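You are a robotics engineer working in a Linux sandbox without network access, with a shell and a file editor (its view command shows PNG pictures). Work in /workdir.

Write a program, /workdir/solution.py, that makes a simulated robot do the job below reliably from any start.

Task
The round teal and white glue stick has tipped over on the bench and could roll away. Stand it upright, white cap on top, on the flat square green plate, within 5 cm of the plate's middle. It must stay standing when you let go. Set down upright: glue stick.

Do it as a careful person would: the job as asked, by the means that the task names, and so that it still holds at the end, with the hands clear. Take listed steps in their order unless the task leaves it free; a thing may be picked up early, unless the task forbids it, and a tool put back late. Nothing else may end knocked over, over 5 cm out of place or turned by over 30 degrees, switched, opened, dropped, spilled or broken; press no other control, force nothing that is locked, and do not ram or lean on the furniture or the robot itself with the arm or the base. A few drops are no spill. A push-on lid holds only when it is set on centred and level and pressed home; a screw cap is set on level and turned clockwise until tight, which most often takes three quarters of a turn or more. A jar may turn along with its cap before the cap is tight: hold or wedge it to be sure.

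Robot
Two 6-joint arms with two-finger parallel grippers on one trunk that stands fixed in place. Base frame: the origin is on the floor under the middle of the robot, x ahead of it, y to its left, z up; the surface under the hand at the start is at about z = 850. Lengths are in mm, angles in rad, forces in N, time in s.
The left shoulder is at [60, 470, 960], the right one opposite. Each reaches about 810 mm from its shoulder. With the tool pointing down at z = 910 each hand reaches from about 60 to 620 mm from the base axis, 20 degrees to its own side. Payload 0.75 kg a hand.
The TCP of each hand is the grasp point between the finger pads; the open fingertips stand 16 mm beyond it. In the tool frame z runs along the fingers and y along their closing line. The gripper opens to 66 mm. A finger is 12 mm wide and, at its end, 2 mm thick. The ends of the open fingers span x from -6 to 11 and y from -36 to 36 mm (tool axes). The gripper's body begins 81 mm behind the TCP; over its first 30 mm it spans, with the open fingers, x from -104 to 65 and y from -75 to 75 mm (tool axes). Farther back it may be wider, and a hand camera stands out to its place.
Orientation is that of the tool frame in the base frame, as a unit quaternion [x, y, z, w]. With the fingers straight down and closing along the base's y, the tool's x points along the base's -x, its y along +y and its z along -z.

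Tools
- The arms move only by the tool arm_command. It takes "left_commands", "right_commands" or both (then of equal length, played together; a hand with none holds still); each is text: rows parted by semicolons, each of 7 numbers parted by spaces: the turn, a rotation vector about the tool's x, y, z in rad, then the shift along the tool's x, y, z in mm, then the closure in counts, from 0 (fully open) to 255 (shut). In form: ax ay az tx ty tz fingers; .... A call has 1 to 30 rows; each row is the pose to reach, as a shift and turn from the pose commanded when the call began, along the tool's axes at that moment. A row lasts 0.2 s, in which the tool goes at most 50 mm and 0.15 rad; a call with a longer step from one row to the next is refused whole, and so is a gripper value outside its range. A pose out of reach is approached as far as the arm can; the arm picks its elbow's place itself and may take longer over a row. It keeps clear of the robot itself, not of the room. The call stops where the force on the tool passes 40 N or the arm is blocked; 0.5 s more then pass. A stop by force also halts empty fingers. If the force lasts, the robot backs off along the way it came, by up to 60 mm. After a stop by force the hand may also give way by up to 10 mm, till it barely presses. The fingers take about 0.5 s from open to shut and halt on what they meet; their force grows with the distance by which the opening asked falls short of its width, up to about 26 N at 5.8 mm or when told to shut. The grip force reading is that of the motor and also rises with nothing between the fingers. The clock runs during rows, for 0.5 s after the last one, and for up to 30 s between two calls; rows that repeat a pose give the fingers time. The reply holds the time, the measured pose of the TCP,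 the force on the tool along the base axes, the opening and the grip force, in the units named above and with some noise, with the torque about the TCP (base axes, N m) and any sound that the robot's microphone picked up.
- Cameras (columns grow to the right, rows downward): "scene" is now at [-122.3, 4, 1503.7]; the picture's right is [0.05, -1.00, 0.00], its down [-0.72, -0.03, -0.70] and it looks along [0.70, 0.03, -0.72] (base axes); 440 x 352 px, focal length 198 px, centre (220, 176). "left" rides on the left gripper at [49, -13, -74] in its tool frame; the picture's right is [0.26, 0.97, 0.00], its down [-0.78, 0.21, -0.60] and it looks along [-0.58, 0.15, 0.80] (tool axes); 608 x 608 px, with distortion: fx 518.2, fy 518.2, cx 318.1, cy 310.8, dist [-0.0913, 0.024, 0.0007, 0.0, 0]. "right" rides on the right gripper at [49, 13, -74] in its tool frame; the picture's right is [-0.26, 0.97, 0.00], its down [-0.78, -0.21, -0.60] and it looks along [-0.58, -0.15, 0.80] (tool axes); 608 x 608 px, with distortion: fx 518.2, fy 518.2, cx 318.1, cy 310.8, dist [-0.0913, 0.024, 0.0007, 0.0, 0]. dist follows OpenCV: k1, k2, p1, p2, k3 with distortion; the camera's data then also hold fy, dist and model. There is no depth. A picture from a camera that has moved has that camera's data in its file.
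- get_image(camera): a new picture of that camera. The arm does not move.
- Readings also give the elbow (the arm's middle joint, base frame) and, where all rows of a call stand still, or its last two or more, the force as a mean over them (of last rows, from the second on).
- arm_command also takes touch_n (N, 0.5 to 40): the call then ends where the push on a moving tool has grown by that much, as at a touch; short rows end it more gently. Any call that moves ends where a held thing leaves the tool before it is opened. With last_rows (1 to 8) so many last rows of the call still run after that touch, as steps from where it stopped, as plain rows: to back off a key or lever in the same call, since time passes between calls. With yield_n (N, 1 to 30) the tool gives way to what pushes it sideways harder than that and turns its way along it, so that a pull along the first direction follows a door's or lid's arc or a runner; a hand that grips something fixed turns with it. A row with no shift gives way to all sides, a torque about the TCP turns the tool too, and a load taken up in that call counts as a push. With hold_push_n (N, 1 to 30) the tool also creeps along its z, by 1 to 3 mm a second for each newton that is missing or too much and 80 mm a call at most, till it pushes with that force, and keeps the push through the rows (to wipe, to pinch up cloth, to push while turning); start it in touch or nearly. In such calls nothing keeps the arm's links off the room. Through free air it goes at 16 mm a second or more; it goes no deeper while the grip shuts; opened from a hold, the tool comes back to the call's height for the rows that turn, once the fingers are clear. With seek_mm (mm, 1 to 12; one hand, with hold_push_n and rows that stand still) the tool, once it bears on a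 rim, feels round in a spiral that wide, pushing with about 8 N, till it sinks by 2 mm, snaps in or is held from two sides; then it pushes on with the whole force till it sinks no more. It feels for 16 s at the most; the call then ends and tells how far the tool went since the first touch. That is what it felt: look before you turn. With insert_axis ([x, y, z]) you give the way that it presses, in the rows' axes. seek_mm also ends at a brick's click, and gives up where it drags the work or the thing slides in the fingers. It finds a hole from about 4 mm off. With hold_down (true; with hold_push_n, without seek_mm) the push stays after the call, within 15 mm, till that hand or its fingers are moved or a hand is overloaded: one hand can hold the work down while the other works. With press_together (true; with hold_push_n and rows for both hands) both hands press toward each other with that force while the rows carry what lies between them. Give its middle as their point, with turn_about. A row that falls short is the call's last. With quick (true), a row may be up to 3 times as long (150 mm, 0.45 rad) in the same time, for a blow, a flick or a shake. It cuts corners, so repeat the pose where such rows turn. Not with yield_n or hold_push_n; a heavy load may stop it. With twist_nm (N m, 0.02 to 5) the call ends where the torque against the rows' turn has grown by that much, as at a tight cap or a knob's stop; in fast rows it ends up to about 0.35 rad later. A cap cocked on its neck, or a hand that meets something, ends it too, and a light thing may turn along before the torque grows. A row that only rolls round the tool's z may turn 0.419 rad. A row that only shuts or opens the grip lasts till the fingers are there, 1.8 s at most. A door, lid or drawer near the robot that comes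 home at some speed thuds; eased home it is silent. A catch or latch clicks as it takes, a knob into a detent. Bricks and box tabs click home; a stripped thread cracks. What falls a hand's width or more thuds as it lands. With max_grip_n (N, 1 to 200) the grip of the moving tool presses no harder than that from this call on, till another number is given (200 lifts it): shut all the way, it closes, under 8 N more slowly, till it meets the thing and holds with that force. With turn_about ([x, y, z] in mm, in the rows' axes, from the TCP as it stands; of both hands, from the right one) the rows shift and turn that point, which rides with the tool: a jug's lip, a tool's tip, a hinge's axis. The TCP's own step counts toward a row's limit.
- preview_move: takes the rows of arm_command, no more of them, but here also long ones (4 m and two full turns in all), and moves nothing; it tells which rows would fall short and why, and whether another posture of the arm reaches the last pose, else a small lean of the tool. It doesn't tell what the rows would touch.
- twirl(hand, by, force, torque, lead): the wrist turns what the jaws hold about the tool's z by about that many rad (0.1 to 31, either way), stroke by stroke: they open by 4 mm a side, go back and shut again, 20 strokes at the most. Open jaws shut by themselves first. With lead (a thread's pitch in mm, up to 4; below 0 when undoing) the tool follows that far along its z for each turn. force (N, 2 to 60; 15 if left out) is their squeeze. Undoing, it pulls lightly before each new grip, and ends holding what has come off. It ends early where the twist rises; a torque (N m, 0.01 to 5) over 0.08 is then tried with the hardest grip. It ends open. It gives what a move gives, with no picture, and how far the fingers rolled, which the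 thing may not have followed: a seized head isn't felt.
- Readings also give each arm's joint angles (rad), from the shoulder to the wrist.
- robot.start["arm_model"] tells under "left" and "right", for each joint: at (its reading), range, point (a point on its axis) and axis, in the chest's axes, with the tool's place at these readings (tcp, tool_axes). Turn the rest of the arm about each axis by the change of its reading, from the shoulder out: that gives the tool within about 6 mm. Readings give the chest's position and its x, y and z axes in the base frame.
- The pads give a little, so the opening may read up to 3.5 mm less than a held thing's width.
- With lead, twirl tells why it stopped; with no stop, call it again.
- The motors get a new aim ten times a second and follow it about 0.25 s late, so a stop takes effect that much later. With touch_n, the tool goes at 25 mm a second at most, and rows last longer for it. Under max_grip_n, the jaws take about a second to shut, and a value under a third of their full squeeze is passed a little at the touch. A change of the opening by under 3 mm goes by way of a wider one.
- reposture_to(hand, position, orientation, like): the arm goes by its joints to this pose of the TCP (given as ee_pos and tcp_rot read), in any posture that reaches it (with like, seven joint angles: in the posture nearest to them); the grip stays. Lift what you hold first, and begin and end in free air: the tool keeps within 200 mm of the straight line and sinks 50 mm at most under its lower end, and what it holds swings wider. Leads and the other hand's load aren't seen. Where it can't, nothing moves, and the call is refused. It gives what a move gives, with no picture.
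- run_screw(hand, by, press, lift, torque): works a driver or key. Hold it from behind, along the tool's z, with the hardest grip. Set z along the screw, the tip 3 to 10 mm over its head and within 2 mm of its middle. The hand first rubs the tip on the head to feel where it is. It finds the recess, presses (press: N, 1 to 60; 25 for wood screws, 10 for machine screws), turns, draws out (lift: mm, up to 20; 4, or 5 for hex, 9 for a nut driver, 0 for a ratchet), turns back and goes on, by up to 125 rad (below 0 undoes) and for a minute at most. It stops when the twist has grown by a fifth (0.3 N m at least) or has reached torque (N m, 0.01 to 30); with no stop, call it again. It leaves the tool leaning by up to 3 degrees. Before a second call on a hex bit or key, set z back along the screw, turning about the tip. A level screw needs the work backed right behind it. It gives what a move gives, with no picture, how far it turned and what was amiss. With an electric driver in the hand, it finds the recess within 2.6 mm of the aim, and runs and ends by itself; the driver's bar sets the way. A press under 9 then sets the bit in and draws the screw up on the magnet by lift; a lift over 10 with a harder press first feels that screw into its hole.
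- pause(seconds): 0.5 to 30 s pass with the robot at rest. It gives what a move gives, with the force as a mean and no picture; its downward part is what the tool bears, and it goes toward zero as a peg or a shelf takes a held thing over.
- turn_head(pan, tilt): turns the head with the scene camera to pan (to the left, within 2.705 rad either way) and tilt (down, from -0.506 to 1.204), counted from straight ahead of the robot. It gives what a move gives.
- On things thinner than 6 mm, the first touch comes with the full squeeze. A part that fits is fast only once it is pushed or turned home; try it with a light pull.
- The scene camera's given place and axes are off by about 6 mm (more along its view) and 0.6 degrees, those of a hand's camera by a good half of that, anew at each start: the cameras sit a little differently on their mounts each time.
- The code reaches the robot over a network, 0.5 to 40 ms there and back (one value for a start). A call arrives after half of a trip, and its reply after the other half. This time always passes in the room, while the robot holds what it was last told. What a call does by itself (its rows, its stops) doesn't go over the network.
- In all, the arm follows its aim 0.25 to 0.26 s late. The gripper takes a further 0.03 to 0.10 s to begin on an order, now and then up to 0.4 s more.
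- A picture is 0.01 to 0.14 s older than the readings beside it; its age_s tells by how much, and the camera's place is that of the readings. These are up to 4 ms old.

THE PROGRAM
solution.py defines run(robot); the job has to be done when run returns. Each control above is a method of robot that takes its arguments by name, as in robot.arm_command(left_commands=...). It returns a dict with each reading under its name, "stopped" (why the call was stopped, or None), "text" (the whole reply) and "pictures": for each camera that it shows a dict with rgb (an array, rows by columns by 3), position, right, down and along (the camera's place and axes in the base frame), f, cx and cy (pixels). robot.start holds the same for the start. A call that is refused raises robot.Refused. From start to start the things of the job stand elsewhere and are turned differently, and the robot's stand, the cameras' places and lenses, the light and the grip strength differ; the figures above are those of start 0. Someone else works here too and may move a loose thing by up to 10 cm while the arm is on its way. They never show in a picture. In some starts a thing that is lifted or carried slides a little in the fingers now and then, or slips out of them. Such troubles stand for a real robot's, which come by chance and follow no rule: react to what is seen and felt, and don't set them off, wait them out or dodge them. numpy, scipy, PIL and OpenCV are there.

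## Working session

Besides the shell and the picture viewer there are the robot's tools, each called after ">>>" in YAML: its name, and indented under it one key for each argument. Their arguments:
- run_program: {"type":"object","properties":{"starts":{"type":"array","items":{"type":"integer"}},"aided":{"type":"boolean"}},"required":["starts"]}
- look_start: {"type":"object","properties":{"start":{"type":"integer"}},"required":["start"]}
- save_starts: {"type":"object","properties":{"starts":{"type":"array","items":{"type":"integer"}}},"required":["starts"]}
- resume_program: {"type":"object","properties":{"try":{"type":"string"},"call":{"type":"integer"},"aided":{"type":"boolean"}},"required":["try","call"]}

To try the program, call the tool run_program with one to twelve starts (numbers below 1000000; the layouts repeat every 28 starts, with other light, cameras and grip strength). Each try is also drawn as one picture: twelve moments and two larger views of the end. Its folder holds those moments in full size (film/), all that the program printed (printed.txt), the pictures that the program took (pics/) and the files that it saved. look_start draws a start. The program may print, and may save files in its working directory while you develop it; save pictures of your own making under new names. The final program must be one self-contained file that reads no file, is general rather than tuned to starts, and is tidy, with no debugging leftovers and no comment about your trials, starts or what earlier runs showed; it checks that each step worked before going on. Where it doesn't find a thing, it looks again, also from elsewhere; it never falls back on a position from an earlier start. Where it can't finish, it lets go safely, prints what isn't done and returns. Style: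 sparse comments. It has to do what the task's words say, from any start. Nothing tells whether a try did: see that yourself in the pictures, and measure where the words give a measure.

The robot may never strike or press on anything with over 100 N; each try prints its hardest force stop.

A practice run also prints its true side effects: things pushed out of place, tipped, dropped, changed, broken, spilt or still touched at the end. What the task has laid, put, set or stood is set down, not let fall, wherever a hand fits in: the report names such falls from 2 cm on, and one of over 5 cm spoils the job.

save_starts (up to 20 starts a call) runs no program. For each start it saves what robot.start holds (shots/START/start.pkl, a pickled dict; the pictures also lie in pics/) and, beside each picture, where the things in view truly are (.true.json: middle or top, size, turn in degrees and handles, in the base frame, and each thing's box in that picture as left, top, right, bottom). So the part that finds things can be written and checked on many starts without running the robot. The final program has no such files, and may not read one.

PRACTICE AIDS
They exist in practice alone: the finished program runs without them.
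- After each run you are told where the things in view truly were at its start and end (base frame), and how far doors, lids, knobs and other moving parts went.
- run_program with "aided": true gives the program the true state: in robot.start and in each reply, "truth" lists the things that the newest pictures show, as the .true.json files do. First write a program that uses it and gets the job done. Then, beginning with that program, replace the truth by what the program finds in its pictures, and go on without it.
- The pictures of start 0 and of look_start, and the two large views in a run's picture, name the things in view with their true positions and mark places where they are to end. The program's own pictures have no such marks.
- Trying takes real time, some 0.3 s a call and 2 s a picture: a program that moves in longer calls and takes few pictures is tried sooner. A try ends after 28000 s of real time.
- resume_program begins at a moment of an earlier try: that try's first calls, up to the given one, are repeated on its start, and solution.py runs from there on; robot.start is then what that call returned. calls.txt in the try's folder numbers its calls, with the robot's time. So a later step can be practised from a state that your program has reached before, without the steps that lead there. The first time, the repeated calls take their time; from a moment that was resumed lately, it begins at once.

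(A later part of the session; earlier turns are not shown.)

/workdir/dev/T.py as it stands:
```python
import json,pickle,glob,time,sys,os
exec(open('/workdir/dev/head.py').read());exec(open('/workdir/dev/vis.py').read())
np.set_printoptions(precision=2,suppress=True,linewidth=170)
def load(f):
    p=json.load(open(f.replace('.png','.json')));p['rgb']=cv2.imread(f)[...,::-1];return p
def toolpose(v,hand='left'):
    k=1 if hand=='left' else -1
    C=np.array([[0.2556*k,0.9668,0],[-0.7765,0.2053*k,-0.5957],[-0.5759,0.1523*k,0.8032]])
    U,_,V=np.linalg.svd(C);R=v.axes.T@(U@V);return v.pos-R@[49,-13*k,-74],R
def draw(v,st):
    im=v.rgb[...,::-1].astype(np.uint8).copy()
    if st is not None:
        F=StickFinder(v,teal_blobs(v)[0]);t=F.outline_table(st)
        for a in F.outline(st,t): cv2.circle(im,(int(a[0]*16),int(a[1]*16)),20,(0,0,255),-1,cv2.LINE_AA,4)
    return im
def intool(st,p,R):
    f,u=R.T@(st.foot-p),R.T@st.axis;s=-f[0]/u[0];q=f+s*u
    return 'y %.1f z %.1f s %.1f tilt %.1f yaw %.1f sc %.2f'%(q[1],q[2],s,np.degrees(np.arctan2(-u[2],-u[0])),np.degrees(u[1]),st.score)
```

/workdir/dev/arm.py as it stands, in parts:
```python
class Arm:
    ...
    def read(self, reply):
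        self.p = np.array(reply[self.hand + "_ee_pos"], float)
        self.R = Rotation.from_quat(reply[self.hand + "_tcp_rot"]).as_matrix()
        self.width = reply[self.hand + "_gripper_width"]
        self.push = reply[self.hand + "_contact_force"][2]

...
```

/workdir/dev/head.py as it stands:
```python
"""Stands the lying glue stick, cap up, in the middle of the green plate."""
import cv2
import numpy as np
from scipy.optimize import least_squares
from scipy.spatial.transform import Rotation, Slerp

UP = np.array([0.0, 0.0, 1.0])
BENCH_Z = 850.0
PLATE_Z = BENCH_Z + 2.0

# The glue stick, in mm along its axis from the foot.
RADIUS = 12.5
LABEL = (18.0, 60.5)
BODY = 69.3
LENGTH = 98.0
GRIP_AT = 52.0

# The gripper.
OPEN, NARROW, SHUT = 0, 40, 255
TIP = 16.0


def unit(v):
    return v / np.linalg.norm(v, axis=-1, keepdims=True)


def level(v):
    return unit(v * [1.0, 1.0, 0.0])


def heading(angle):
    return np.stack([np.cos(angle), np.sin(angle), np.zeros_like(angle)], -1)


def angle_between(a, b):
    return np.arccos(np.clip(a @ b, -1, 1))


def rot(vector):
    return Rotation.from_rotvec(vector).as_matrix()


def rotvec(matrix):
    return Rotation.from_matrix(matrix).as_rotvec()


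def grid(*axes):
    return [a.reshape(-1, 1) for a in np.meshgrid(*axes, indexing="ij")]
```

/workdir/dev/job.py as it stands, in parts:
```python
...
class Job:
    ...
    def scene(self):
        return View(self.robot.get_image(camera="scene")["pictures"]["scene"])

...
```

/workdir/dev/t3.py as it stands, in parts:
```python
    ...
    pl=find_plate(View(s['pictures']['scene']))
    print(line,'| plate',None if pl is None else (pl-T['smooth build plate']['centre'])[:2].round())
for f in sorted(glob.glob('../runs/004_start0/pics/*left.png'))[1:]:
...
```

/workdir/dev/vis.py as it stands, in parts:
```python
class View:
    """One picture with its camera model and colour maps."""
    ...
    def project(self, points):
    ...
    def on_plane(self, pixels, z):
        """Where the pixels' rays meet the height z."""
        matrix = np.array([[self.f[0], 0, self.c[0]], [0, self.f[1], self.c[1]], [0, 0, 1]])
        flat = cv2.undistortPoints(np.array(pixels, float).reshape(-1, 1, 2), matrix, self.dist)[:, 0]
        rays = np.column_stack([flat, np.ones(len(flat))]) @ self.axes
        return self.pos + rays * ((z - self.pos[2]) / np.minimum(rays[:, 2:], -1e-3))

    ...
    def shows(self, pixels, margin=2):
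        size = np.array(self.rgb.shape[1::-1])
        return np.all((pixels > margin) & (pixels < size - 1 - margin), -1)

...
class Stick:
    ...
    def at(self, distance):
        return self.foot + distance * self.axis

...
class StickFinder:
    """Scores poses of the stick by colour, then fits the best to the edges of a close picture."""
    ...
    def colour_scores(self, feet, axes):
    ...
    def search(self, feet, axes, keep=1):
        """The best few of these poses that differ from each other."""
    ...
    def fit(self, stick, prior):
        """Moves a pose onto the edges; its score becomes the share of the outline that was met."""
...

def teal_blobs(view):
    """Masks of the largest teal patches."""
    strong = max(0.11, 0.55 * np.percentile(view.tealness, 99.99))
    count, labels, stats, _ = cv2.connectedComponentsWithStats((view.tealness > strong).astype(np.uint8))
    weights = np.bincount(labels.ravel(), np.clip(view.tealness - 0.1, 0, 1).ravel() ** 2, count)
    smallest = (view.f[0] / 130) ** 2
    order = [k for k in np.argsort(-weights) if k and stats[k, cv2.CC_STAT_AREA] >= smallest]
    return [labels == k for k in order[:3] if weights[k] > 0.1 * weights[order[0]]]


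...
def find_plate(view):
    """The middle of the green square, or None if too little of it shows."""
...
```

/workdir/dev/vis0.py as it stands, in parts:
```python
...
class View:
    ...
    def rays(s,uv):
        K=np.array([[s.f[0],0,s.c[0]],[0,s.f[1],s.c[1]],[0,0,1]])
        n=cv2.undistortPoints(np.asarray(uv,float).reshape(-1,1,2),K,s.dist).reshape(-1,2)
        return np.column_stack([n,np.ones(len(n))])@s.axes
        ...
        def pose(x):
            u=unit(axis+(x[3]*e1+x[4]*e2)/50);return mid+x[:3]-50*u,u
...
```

```bash
cd /workdir; for d in runs/00[5-8]_*; do s=${d##*start}; echo $d $(python3 -c "
import json
print([o['centre'] for o in json.load(open('shots/$s/pics/000_scene.true.json'))['things'] if o['name']=='glue stick'])") $(grep "SEEN" $d/log.txt | head -3 | sed -E 's/.*true \[(\[[^]]*\]).*/\1/'); done; grep -v "^   t" runs/008_start16/log.txt | cut -c1-220
```

```text
runs/005_start1 [[424.0, 320.0, 863.0]] [424.0, 320.0, 863.0] [424.0, 320.0, 863.0] [424.0, 320.0, 863.0]
runs/005_start2 [[474.0, 220.0, 863.0]] [474.0, 220.0, 863.0] [474.0, 220.0, 863.0] [474.0, 220.0, 863.0]
runs/006_start10 [[474.0, 220.0, 863.0]] [474.0, 220.0, 863.0] [474.0, 220.0, 863.0] [474.0, 220.0, 863.0]
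runs/006_start3 [[524.0, 320.0, 863.0]] [524.0, 320.0, 863.0] [524.0, 320.0, 863.0] [524.0, 320.0, 863.0]
runs/006_start4 [[474.0, 270.0, 863.0]] [474.0, 270.0, 863.0] [474.0, 270.0, 863.0] [474.0, 270.0, 863.0]
runs/006_start5 [[424.0, 220.0, 863.0]] [424.0, 220.0, 863.0] [424.0, 220.0, 863.0] [424.0, 220.0, 863.0]
runs/006_start6 [[445.0, 250.0, 863.0]] [445.0, 250.0, 863.0] [445.0, 250.0, 863.0] [445.0, 250.0, 863.0]
runs/006_start7 [[474.0, 270.0, 863.0]] [474.0, 270.0, 863.0] [474.0, 270.0, 863.0] [474.0, 270.0, 863.0]
runs/006_start8 [[474.0, 270.0, 863.0]] [474.0, 270.0, 863.0] [474.0, 270.0, 863.0] [474.0, 270.0, 863.0]
runs/006_start9 [[474.0, 270.0, 863.0]] [474.0, 270.0, 863.0] [474.0, 270.0, 863.0] [474.0, 270.0, 863.0]
runs/007_start11 [[424.0, 320.0, 863.0]] [424.0, 320.0, 863.0] [424.0, 320.0, 863.0] [424.0, 320.0, 863.0]
runs/007_start12 [[424.0, 270.0, 863.0]] [424.0, 270.0, 863.0] [424.0, 270.0, 863.0] [424.0, 270.0, 863.0]
runs/007_start15 [[424.0, 270.0, 863.0]] [424.0, 270.0, 863.0] [424.0, 270.0, 863.0] [424.0, 270.0, 863.0]
runs/007_start5 [[424.0, 220.0, 863.0]] [424.0, 220.0, 863.0] [424.0, 220.0, 863.0] [424.0, 220.0, 863.0]
runs/007_start7 [[474.0, 270.0, 863.0]] [474.0, 270.0, 863.0] [474.0, 270.0, 863.0] [474.0, 270.0, 863.0]
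runs/008_start13 [[474.0, 270.0, 863.0]] [474.0, 270.0, 863.0] [474.0, 270.0, 863.0] [474.0, 270.0, 863.0]
runs/008_start14 [[424.0, 270.0, 863.0]] [424.0, 270.0, 863.0] [424.0, 270.0, 863.0] [424.0, 270.0, 863.0]
runs/008_start16 [[424.0, 220.0, 863.0]] [424.0, 220.0, 863.0] [424.0, 220.0, 863.0] [424.0, 220.0, 863.0]
runs/008_start17 [[524.0, 220.0, 863.0]] [524.0, 220.0, 863.0] [524.0, 220.0, 863.0] [524.0, 220.0, 863.0]
runs/008_start18 [[474.0, 220.0, 863.0]] [474.0, 220.0, 863.0] [474.0, 220.0, 863.0] [474.0, 220.0, 863.0]
runs/008_start19 [[524.0, 220.0, 863.0]] [524.0, 220.0, 863.0] [524.0, 220.0, 863.0] [524.0, 220.0, 863.0]
runs/008_start20 [[524.0, 270.0, 863.0]] [524.0, 270.0, 863.0] [524.0, 270.0, 863.0] [524.0, 270.0, 863.0]
runs/008_start21 [[424.0, 270.0, 863.0]] [424.0, 270.0, 863.0] [424.0, 270.0, 863.0] [424.0, 270.0, 863.0]
runs/008_start22 [[424.0, 320.0, 863.0]] [424.0, 320.0, 863.0] [424.0, 320.0, 863.0] [424.0, 320.0, 863.0]
runs/008_start23 [[474.0, 270.0, 863.0]] [474.0, 270.0, 863.0] [474.0, 270.0, 863.0] [474.0, 270.0, 863.0]
runs/008_start24 [[474.0, 270.0, 863.0]] [474.0, 270.0, 863.0] [474.0, 270.0, 863.0] [474.0, 270.0, 863.0]
runs/008_start25 [[524.0, 270.0, 863.0]] [524.0, 270.0, 863.0] [524.0, 270.0, 863.0] [524.0, 270.0, 863.0]
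survey [ 343.  -168.6  852. ] (array([424.3, 226. , 862.5]), array([-0.5,  0.9,  0. ]), np.float64(0.9298796123663586))
SEEN hover [423.9 227.5 848.6] [-0.57  0.82  0.  ] y -7.1 z 205.2 s -24.7 lean 25.8 sc 0.93 true [[424.0, 220.0, 863.0], [404.0, 251.0, 863.0], 90]
SEEN hover [424.2 227.2 849.4] [-0.57  0.82  0.01] y 0.9 z 79.8 s 19.0 lean 26.1 sc 0.91 true [[424.0, 220.0, 863.0], [404.0, 251.0, 863.0], 90]
SEEN near [424.5 227.6 849.9] [-0.57  0.82  0.01] y -1.7 z 23.2 s 43.9 lean 25.6 sc 0.79 true [[424.0, 220.0, 863.0], [404.0, 251.0, 863.0], 90]
TOUCH 3 5.8 5.9/6.1 1.7/5.8 0.1/6.8 0.0/9.4 0.0/12.0
SEEN down [424.3 227.6 850. ] [-0.57  0.82  0.01] y -1.2 z 16.5 s 45.7 lean 25.6 sc 0.74 true [[424.0, 220.0, 863.0], [404.0, 251.0, 863.0], 90]
SEEN shut [424.2 227.3 849.7] [-0.57  0.82  0.02] y -4.1 z 16.5 s 46.0 lean 25.7 sc 0.59 true [[424.0, 220.0, 863.0], [404.0, 250.0, 863.0], 90]
SEEN lift [420.8 231.3 883.3] [-0.56  0.83  0.04] y -3.9 z 15.9 s 45.8 lean 24.8 sc 0.61 true [[421.0, 224.0, 896.0], [401.0, 254.0, 897.0], 89]
SEEN over [ 344.6 -167.3  964.9] [0.   0.01 1.  ] y -4.1 z 15.5 s 47.8 lean 24.4 sc 0.88 true [[340.0, -157.0, 965.0], [340.0, -157.0, 1001.0], 0]
plate [ 343.  -168.6  852. ] None
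SEEN low [ 344.2 -169.1  921.7] [-0.01  0.    1.  ] y -3.8 z 15.1 s 47.0 lean 24.6 sc 0.87 true [[339.0, -159.0, 921.0], [339.0, -160.0, 958.0], 1]
TOUCH 4 9.9 22.6/5.0 19.4/4.4 16.5/4.6 14.1/4.1 10.5/4.6 8.9/4.1 6.3/5.7 3.5/4.8 2.0/3.9 0.1/6.3 0.1/7.4 0.0/8.1 0.0/9.6 0.0/10.6
SEEN touch [ 343.3 -170.7  898.8] [-0.    0.01  1.  ] y -3.9 z 15.5 s 47.4 lean 24.4 sc 0.86 true [[338.0, -161.0, 898.0], [338.0, -161.0, 935.0], 1]
foot [ 343.5 -171.1  852.3] target [ 343.  -168.6  852. ]
SEEN back [ 344.3 -170.6  898.8] [0.01 0.01 1.  ] y -5.8 z 93.6 s 16.0 lean 26.2 sc 0.95 true [[339.0, -161.0, 898.0], [339.0, -161.0, 935.0], 0]
end [ 343.  -168.7  852. ] (array([ 338.3, -158.5,  852. ]), array([0., 0., 1.]), np.float64(0.8208225287596383))
```

```bash
cd /workdir; for d in runs/00[78]_*; do echo -n "$(grep -B1 '^TOUCH' $d/log.txt | grep '^   t' | sed -E 's/^   t [0-9.]+ l \[ *[-0-9.]+ +[-0-9.]+ +([0-9.]+) *\].*/\1/' | tr '\n' '/') "; done; echo; python3 - <<'E'
import pickle,numpy as np
s=pickle.load(open('shots/0/start.pkl','rb'))
print(s['arm_model']['left']['range']); print(s['arm_model']['right']['range']); print(s.keys())
E
cat runs/003_start0/calls.txt | cut -c1-150 | tail -12; tail -15 runs/003_start0/printed.txt | cut -c1-250
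```

```text
871.4/896.9/ 869.3/900.1/ 865.8/905.5/ 867.8/902.7/ 862.6/910.6/ 871.4/895./ 866.1/906.5/ 865./905.9/ 865.3/911.5/ 867.8/902.3/ 870.2/901./ 864.1/912.2/ 871.9/900.5/ 864.3/907.7/ 864.7/910.9/ 867.5/912.4/ 863.5/863.8/919./ 
[[-3.05433, 3.05433], [-1.81514, 1.22173], [0.0, 0.0], [0.03491, 3.10669], [-3.05433, 3.05433], [-1.8326, 2.19911], [-3.05433, 3.05433]]
[[-3.05433, 3.05433], [-1.81514, 1.22173], [0.0, 0.0], [0.03491, 3.10669], [-3.05433, 3.05433], [-1.8326, 2.19911], [-3.05433, 3.05433]]
dict_keys(['stopped', 'text', 'time', 'left_ee_pos', 'left_tcp_rot', 'left_contact_force', 'left_ft_torque', 'left_gripper_width', 'left_grip_force', 'left_joint angles', 'left_elbow', 'right_ee_pos', 'right_tcp_rot', 'right_contact_force', 'right_ft_torque', 'right_gripper_width', 'right_grip_force', 'right_joint angles', 'right_elbow', 'chest position', 'chest axes', 'head pan, tilt', 'pictures', 'arm_model'])
39 34.3 s arm_command
40 34.3 s get_image
41 35.0 s arm_command
42 35.0 s get_image
43 35.7 s arm_command
44 35.8 s get_image
45 35.8 s get_image
46 37.7 s arm_command
47 37.7 s get_image
48 39.8 s arm_command
49 39.8 s get_image
50 39.9 s get_image
{'name': 'glue stick', 'centre': [526.0, 316.0, 863.0], 'size': [25.0, 25.0, 93.0], 'yaw': 17.0, 'tilt': 90, 'foot_top_z': [845.0, 880.0]}
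t 32.8 left p [ 436.9 -124.1  901.2] err [ 1.9  0.9 -0.8] rerr [ 0.5  -0.4   0.23] q [ 1.11  0.84  1.18 -1.51  0.37  1.67] F [-2.4  3.2  4.2] w 0.0 20.0 []
{'name': 'glue stick', 'centre': [526.0, 316.0, 863.0], 'size': [25.0, 25.0, 93.0], 'yaw': 17.0, 'tilt': 90, 'foot_top_z': [845.0, 880.0]}
t 33.5 left p [ 436.9 -124.1  897.4] err [ 1.9  0.9 -1.6] rerr [ 0.59 -0.43  0.29] q [ 1.11  0.85  1.18 -1.52  0.37  1.69] F [-4.2  3.6  4.9] w 0.0 20.4 []
{'name': 'glue stick', 'centre': [526.0, 316.0, 863.0], 'size': [25.0, 25.0, 93.0], 'yaw': 17.0, 'tilt': 90, 'foot_top_z': [845.0, 880.0]}
t 34.3 left p [ 437.1 -124.4  896. ] err [2.1 0.6 0. ] rerr [ 0.3  -0.49  0.25] q [ 1.11  0.85  1.18 -1.54  0.37  1.71] F [-1.2  2.   5. ] w 0.0 20.7 []
{'name': 'glue stick', 'centre': [526.0, 316.0, 863.0], 'size': [25.0, 25.0, 93.0], 'yaw': 17.0, 'tilt': 90, 'foot_top_z': [845.0, 880.0]}
t 35.0 left p [ 436.9 -124.6  891.2] err [ 1.9  0.4 -1.8] rerr [ 0.63 -0.34  0.27] q [ 1.11  0.86  1.18 -1.55  0.37  1.72] F [-3.1  5.   5.8] w 0.0 20.3 []
{'name': 'glue stick', 'centre': [526.0, 316.0, 863.0], 'size': [25.0, 25.0, 93.0], 'yaw': 17.0, 'tilt': 90, 'foot_top_z': [845.0, 880.0]}
t 35.7 left p [ 437.  -124.7  889.6] err [ 2.   0.3 -0.4] rerr [ 0.33 -0.4   0.23] q [ 1.11  0.86  1.18 -1.57  0.37  1.74] F [-1.3  0.3  4.7] w 0.0 19.7 []
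{'name': 'glue stick', 'centre': [526.0, 316.0, 863.0], 'size': [25.0, 25.0, 93.0], 'yaw': 17.0, 'tilt': 90, 'foot_top_z': [845.0, 880.0]}
t 37.7 left p [ 437.  -124.3  888.7] err [ 2.   0.7 -1.3] rerr [ 0.3  -0.32  0.35] q [ 1.11  0.86  1.18 -1.57  0.37  1.74] F [-1.3  2.3  3.1] w 66.1 0.0 []
{'name': 'glue stick', 'centre': [526.0, 316.0, 863.0], 'size': [25.0, 25.0, 93.0], 'yaw': 17.0, 'tilt': 90, 'foot_top_z': [845.0, 880.0]} None
t 39.8 left p [381.8 -76.1 901.1] err [  1.85   1.71 -22.71] rerr [2.12 0.7  0.13] q [ 1.17  0.64  1.56 -1.8   0.43  2.02] F [  8.3 -15.6  -6.7] w 66.1 0.0 []
{'name': 'glue stick', 'centre': [526.0, 316.0, 863.0], 'size': [25.0, 25.0, 93.0], 'yaw': 17.0, 'tilt': 90, 'foot_top_z': [845.0, 880.0]} None
```

View /workdir/runs/008_start17/film.png

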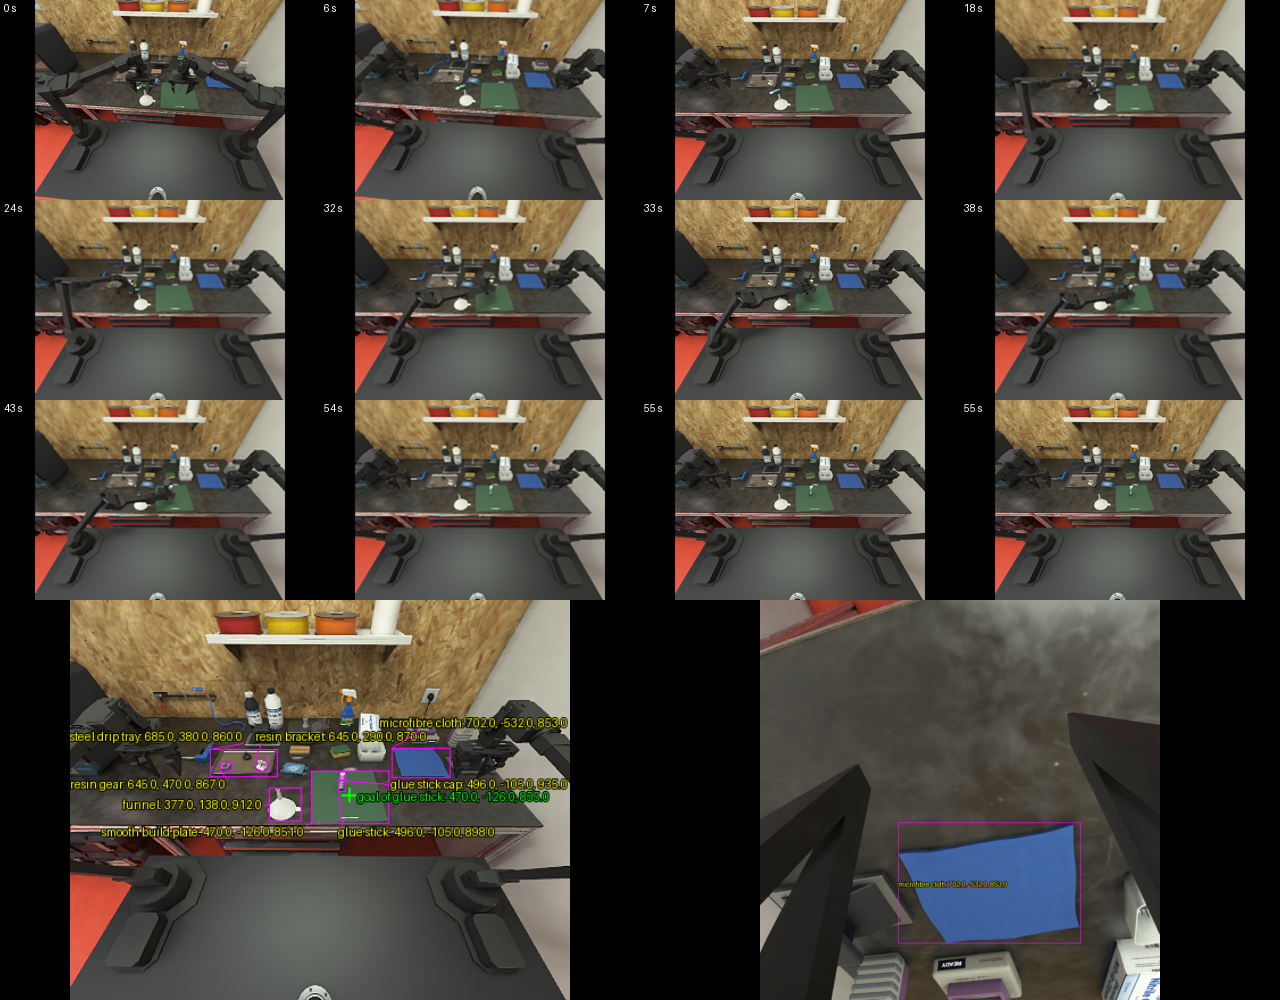

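```bash
cd /workdir/dev; cat > t5.py <<'E'
from T import *
import re
rows=[]
for d in sorted(glob.glob('../runs/00[78]_*')):
    s=int(d.split('start')[1]);L=open(d+'/log.txt').read().split('\n')
    T={o['name']:o for o in json.load(open(f'../shots/{s}/pics/000_scene.true.json'))['things']}
    num=lambda t:np.array([float(x) for x in re.findall(r'-?\d+\.?\d*(?:e-?\d+)?',t.replace('float64',''))])
    sv=num([l for l in L if l.startswith('survey')][-1]);dn=num([l for l in L if l.startswith('SEEN down')][-1])
    ft=num([l for l in L if l.startswith('foot')][-1]);bk=num([l for l in L if l.startswith('SEEN back')][-1].split('true')[1])
    bias=(dn[:2]+2.5*dn[3:5])-sv[3:5]
    pl=np.array(T['smooth build plate']['centre'][:2])
    err=bk[:2]-pl-(ft[3:5]-sv[:2])
    rows.append((*err,*bias))
    print(s,'err',err.round(),'scene err',(sv[:2]-pl).round(),'foot-target',(ft[:2]-ft[3:5]).round(),'true-foot',(bk[:2]-ft[:2]).round(),'bias',bias.round(),'->',(err+bias).round(),'short',(ft[3:5]-sv[:2]).round())
r=np.array(rows)
for k in (0,.5,.7,1): e=np.linalg.norm(r[:,:2]+k*r[:,2:],axis=1);print(k,e.mean().round(1),e.max().round(1))
for d in sorted(glob.glob('../runs/00[78]_*')):
    f=sorted(glob.glob(d+'/pics/*scene.png'))[-1];v=View(load(f));pl=find_plate(v);u=v.project(pl+30*UP).astype(int)
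    print(d[-7:],v.tealness[u[1]-20:u[1]+20,u[0]-20:u[0]+20].max().round(2),np.percentile(v.tealness,99.99).round(2),end=' | ')
E
python3 t5.py
```

```text
11 err [-4. -5.] scene err [-8.  2.] foot-target [-1. -1.] true-foot [ 6. -6.] bias [14. 13.] -> [10.  8.] short [0. 0.]
12 err [ -2. -17.] scene err [15. -4.] foot-target [-0. -3.] true-foot [-17. -10.] bias [-17.   4.] -> [-19. -13.] short [0. 0.]
15 err [24.  5.] scene err [15. -1.] foot-target [-2. -2.] true-foot [11.  8.] bias [-22. -12.] -> [ 2. -7.] short [0. 0.]
5 err [10.  4.] scene err [-8. -1.] foot-target [ 1. -1.] true-foot [16.  7.] bias [15. 13.] -> [24. 18.] short [-7. 15.]
7 err [-7.  4.] scene err [2. 5.] foot-target [-0. -1.] true-foot [-9. -0.] bias [ -1. -13.] -> [-8. -9.] short [0. 0.]
13 err [16.  1.] scene err [13. 11.] foot-target [-0. -3.] true-foot [ 3. -7.] bias [-11. -10.] -> [ 5. -9.] short [0. 0.]
14 err [-8. -6.] scene err [4. 0.] foot-target [ 1. -1.] true-foot [-14.  -5.] bias [-2. -3.] -> [-10.  -9.] short [0. 0.]
16 err [-3.  8.] scene err [1. 0.] foot-target [ 0. -2.] true-foot [-4. 10.] bias [-1.  4.] -> [-4. 12.] short [0. 0.]
17 err [26. 21.] scene err [18. 14.] foot-target [ 1. -1.] true-foot [7. 8.] bias [-26. -12.] -> [0. 9.] short [0. 0.]
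18 err [-4. -1.] scene err [7. 6.] foot-target [-2. -2.] true-foot [-8. -5.] bias [-0.  5.] -> [-4.  4.] short [0. 0.]
19 err [-16.  16.] scene err [-12.  20.] foot-target [-1.  0.] true-foot [-3. -4.] bias [10. -9.] -> [-6.  7.] short [0. 0.]
20 err [9. 2.] scene err [15.  4.] foot-target [ 1. -1.] true-foot [-7. -1.] bias [-24.  -8.] -> [-15.  -6.] short [0. 0.]
21 err [-20. -21.] scene err [-8. -4.] foot-target [-1. -3.] true-foot [-11. -14.] bias [4. 4.] -> [-16. -17.] short [0. 0.]
22 err [8. 1.] scene err [4. 2.] foot-target [ 0. -3.] true-foot [4. 2.] bias [-8. -1.] -> [-0. -0.] short [0. 0.]
23 err [-2.  5.] scene err [2. 7.] foot-target [-0. -0.] true-foot [-4. -1.] bias [  1. -13.] -> [-1. -8.] short [0. 0.]
24 err [11.  7.] scene err [8. 6.] foot-target [-0. -2.] true-foot [3. 3.] bias [-6. -4.] -> [5. 3.] short [0. 0.]
25 err [16. 27.] scene err [ 6. 11.] foot-target [ 0. -1.] true-foot [10. 17.] bias [-15.  -9.] -> [ 1. 18.] short [0. 0.]
0 15.1 33.4
0.5 12.0 26.2
0.7 12.1 25.0
1 12.7 29.9
start11 0.07 0.11 | start12 0.16 0.11 | start15 0.22 0.16 | _start5 0.18 0.13 | _start7 0.14 0.12 | start13 0.08 0.09 | start14 0.13 0.11 | start16 0.18 0.14 | start17 0.05 0.1 | start18 0.17 0.13 | start19 0.14 0.11 | start20 0.09 0.1 | start21 0.08 0.08 | start22 0.12 0.12 | start23 0.17 0.13 | start24 0.15 0.12 | start25 0.1 0.1 | 
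```

```bash
cd /workdir/dev; mkdir -p old; cp vis.py arm.py job.py head.py dbg.py old/; python3 - <<'E'
s=open('vis.py').read()
a=s.index('def teal_blobs(view):');
s=s[:a]+'''def teal_blobs(view, least=None):
    """Masks of the most telling teal patches."""
    least = least or max(0.11, 0.55 * np.percentile(view.tealness, 99.99))
    count, labels, stats, _ = cv2.connectedComponentsWithStats((view.tealness > least).astype(np.uint8))
    weights = np.bincount(labels.ravel(), np.clip(view.tealness - min(least, 0.1), 0, 1).ravel() ** 2, count)
    smallest = (view.f[0] / 130) ** 2
    order = [k for k in np.argsort(-weights) if k and stats[k, cv2.CC_STAT_AREA] >= smallest]
    return [labels == k for k in order[:8]]


def resting_poses(view, blob, heights):
    """Lying and standing poses that could show this teal patch, on a bench that seems off by these heights."""
    centre = np.argwhere(blob).mean(0)[::-1]
    spots = np.array([view.on_plane(centre, BENCH_Z + RADIUS + h) for h in heights])
    if np.linalg.norm(spots[0, :2]) > SEARCH_RANGE or view.pos[2] < PLATE_Z + LENGTH:
        return
    yaw, s, across, k = grid(np.radians(np.arange(0, 360, 7.5)), np.arange(8, 67, 4.0), np.arange(-9, 10, 3.0),
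                             np.arange(len(spots)))
    axes = heading(yaw[:, 0])
    yield spots[k[:, 0]] - s * axes + across * np.cross(UP, axes), axes
    spots = np.array([view.on_plane(centre, PLATE_Z + h) for h in np.arange(4, 70, 4.0)])
    out = level(spots[0] - view.pos)
    k, across, lift = grid(np.arange(len(spots)), np.arange(-10, 11, 2.0), heights)
    feet = spots[k[:, 0]] + 0.8 * RADIUS * out + across * np.cross(UP, out)
    feet[:, 2] = PLATE_Z
    feet += (view.pos - feet) * lift / (view.pos[2] - PLATE_Z)
    yield feet, np.tile(UP, (len(feet), 1))


def spot_sticks(view):
    """Likely poses of the resting stick in a picture from afar, the best first."""
    found = []
    for least in (0.14, 0.07, 0.03):
        for blob in teal_blobs(view, least):
            for feet, axes in resting_poses(view, blob, [0]):
                found += StickFinder(view, blob).search(feet, axes)
    return sorted((stick for stick in found if stick.score > 0.65), key=lambda stick: -stick.score)


def find_stick(view):
    """The resting stick in a hand's picture from above, or None."""
    guesses = []
    for blob in teal_blobs(view)[:3]:
        finder = StickFinder(view, blob)
        for feet, axes in resting_poses(view, blob, [-12, -4, 4, 12]):
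            guesses += [(guess, finder) for guess in finder.search(feet, axes, 3)]
    guesses.sort(key=lambda pair: -pair[0].score)
    fits = []
    for guess, finder in guesses[:5]:
        if guess.score > max(0.6, guesses[0][0].score - 0.1):
            level_parts = [0, 1] if guess.standing else [2]
            stick = finder.fit(guess, lambda pose: pose.axis[level_parts] / 0.05)
            stick.score = (stick.score + finder.colour_scores(stick.foot[None], stick.axis[None])[0]) / 2
            fits.append(stick)
    return best_of(fits, 0.65)


def find_stick_by_hand(view, R, expected, doubt=0):
    """The stick near its expected pose by the fingers of a tool turned by R, or None.

    doubt is how far to the side it may be; 0 means that the fingers hold it.
    """
    blobs = teal_blobs(view)
    if not blobs:
        return None
    finder = StickFinder(view, blobs[0])
    across = unit(R[:, 1] - (R[:, 1] @ expected.axis) * expected.axis)
    ahead = np.cross(across, expected.axis)
    pitches = (-7, 0, 7) if doubt else np.arange(-48, 49, 6)
    pitch, slide, depth, shift = grid(np.radians(pitches), np.arange(-36, 37, 3.0),
                                      max(doubt, 15) * np.linspace(-1, 1, 7), np.arange(-doubt - 3, doubt + 4, 3.0))
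    axes = np.cos(pitch) * expected.axis + np.sin(pitch) * ahead
    feet = expected.at(GRIP_AT) + depth * ahead + shift * across - (GRIP_AT + slide) * axes

    def prior(pose):
        return [] if doubt else [pose.axis @ R[:, 1] / 0.03]

    return best_of([finder.fit(guess, prior) for guess in finder.search(feet, axes, 4)], 0.38)


def best_of(sticks, least):
    return max((stick for stick in sticks if stick.score > least), key=lambda stick: stick.score, default=None)


def find_plate(view):
    """The middle of the least square round the green, or None if too little of it shows."""
    green = ((view.greenness > 0.08) & (view.tealness < 0.08)).astype(np.uint8)
    _, labels, stats, _ = cv2.connectedComponentsWithStats(cv2.morphologyEx(green, cv2.MORPH_OPEN, np.ones((3, 3))))
    areas = stats[1:, cv2.CC_STAT_AREA]
    if not len(areas):
        return None
    pixels = np.argwhere(np.isin(labels, 1 + np.flatnonzero(areas > 0.12 * areas.max())))[:, ::-1]
    hull = cv2.convexHull(view.on_plane(pixels, PLATE_Z)[:, :2].astype(np.float32))[:, 0]
    frames = np.array([rot(angle * UP)[:2, :2] for angle in np.radians(np.arange(90))])
    low, high = (hull @ frames).min(1), (hull @ frames).max(1)
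    k = np.argmin((high - low).max(1))
    if np.any(abs((high - low)[k] / PLATE_SIDE - 1) > 0.08):
        return None
    return np.array([*frames[k] @ (low[k] + high[k]) / 2, PLATE_Z])
'''
s=s.replace('''        return self.pos + rays * ((z - self.pos[2]) / np.minimum(rays[:, 2:], -1e-3))''','''        return np.squeeze(self.pos + rays * ((z - self.pos[2]) / np.minimum(rays[:, 2:], -1e-3)))''')
open('vis.py','w').write(s)
s=open('head.py').read()
s=s.replace("PLATE_Z = BENCH_Z + 2.0\n","PLATE_Z = BENCH_Z + 2.0\nPLATE_SIDE = 310.0\nSEARCH_RANGE = 850.0\n")
open('head.py','w').write(s)
E
cat > t6.py <<'E'
from T import *
import re
num=lambda t:np.array([float(x) for x in re.findall(r'-?\d+\.?\d*(?:e-?\d+)?',t.replace('float64',''))])
def show(c,true):
    good=[k for k in c if np.linalg.norm((k.at(46.5)-true)[:2])<60];bad=[k for k in c if k not in good]
    st=[k for k in good if k.standing];ly=[k for k in good if not k.standing]
    return 'stand %.2f lie %.2f other %.2f'%tuple(x[0].score if x else 0 for x in (st,ly,bad)),st
for d in sorted(glob.glob('../runs/00[78]_*')):
    s=int(d.split('start')[1]);L=open(d+'/log.txt').read().split('\n')
    T={o['name']:o for o in json.load(open(f'../shots/{s}/pics/000_scene.true.json'))['things']}
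    bk=num([l for l in L if l.startswith('SEEN back')][-1].split('true')[1]);pt=np.array(T['smooth build plate']['centre'])
    fs=sorted(glob.glob(d+'/pics/*scene.png'));t=time.time()
    a,_=show(spot_sticks(View(load(fs[1]))),np.array(T['glue stick']['centre']));t=time.time()-t
    v=View(load(fs[-1]));pl=find_plate(v);b,st=show(spot_sticks(v),bk[:3]);p2=find_plate(View(load(fs[-2])))
    print(s,a,'|',b,(st[0].foot-pl-bk[:3]+pt)[:2].round() if st else None,'occl',None if p2 is None else (p2-pl)[:2].round(),'%.1fs'%t)
E
python3 t6.py
```

```text
11 stand 0.00 lie 0.91 other 0.00 | stand 0.75 lie 0.71 other 0.00 [-3.  1.] occl [-3. -0.] 0.4s
12 stand 0.00 lie 0.90 other 0.65 | stand 0.84 lie 0.83 other 0.66 [-5.  3.] occl [-2. -0.] 0.4s
15 stand 0.00 lie 0.94 other 0.00 | stand 0.88 lie 0.86 other 0.00 [-2.  2.] occl [-0. -0.] 0.4s
5 stand 0.00 lie 0.91 other 0.67 | stand 0.83 lie 0.84 other 0.65 [-4.  2.] occl [ 1. -1.] 0.6s
7 stand 0.00 lie 0.92 other 0.72 | stand 0.84 lie 0.78 other 0.75 [-2.  2.] occl [ 0. -2.] 0.4s
13 stand 0.66 lie 0.91 other 0.70 | stand 0.73 lie 0.71 other 0.67 [-3.  2.] occl [-3. -1.] 0.4s
14 stand 0.00 lie 0.92 other 0.68 | stand 0.89 lie 0.84 other 0.72 [-3.  2.] occl [-1. -0.] 0.5s
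16 stand 0.00 lie 0.93 other 0.70 | stand 0.86 lie 0.79 other 0.69 [-2.  2.] occl [ 0. -2.] 0.6s
17 stand 0.00 lie 0.89 other 0.66 | stand 0.66 lie 0.66 other 0.72 [2. 1.] occl [ 1. -2.] 0.4s
18 stand 0.00 lie 0.92 other 0.00 | stand 0.90 lie 0.85 other 0.00 [-4.  2.] occl [ 1. -0.] 0.4s
19 stand 0.00 lie 0.89 other 0.77 | stand 0.79 lie 0.79 other 0.00 [-2.  1.] occl [-1. -1.] 0.4s
20 stand 0.65 lie 0.92 other 0.76 | stand 0.86 lie 0.84 other 0.73 [-6.  2.] occl [-1. -1.] 0.6s
21 stand 0.00 lie 0.90 other 0.65 | stand 0.69 lie 0.65 other 0.67 [0. 0.] occl [0. 0.] 0.4s
22 stand 0.00 lie 0.92 other 0.72 | stand 0.87 lie 0.83 other 0.70 [-2.  1.] occl [-0.  1.] 0.4s
23 stand 0.00 lie 0.91 other 0.00 | stand 0.87 lie 0.88 other 0.00 [-2.  2.] occl [-2.  0.] 0.4s
24 stand 0.00 lie 0.92 other 0.00 | stand 0.89 lie 0.87 other 0.00 [-3.  2.] occl [-1. -1.] 0.3s
25 stand 0.00 lie 0.90 other 0.65 | stand 0.70 lie 0.68 other 0.68 [-2. -3.] occl [-4. -4.] 0.4s
```

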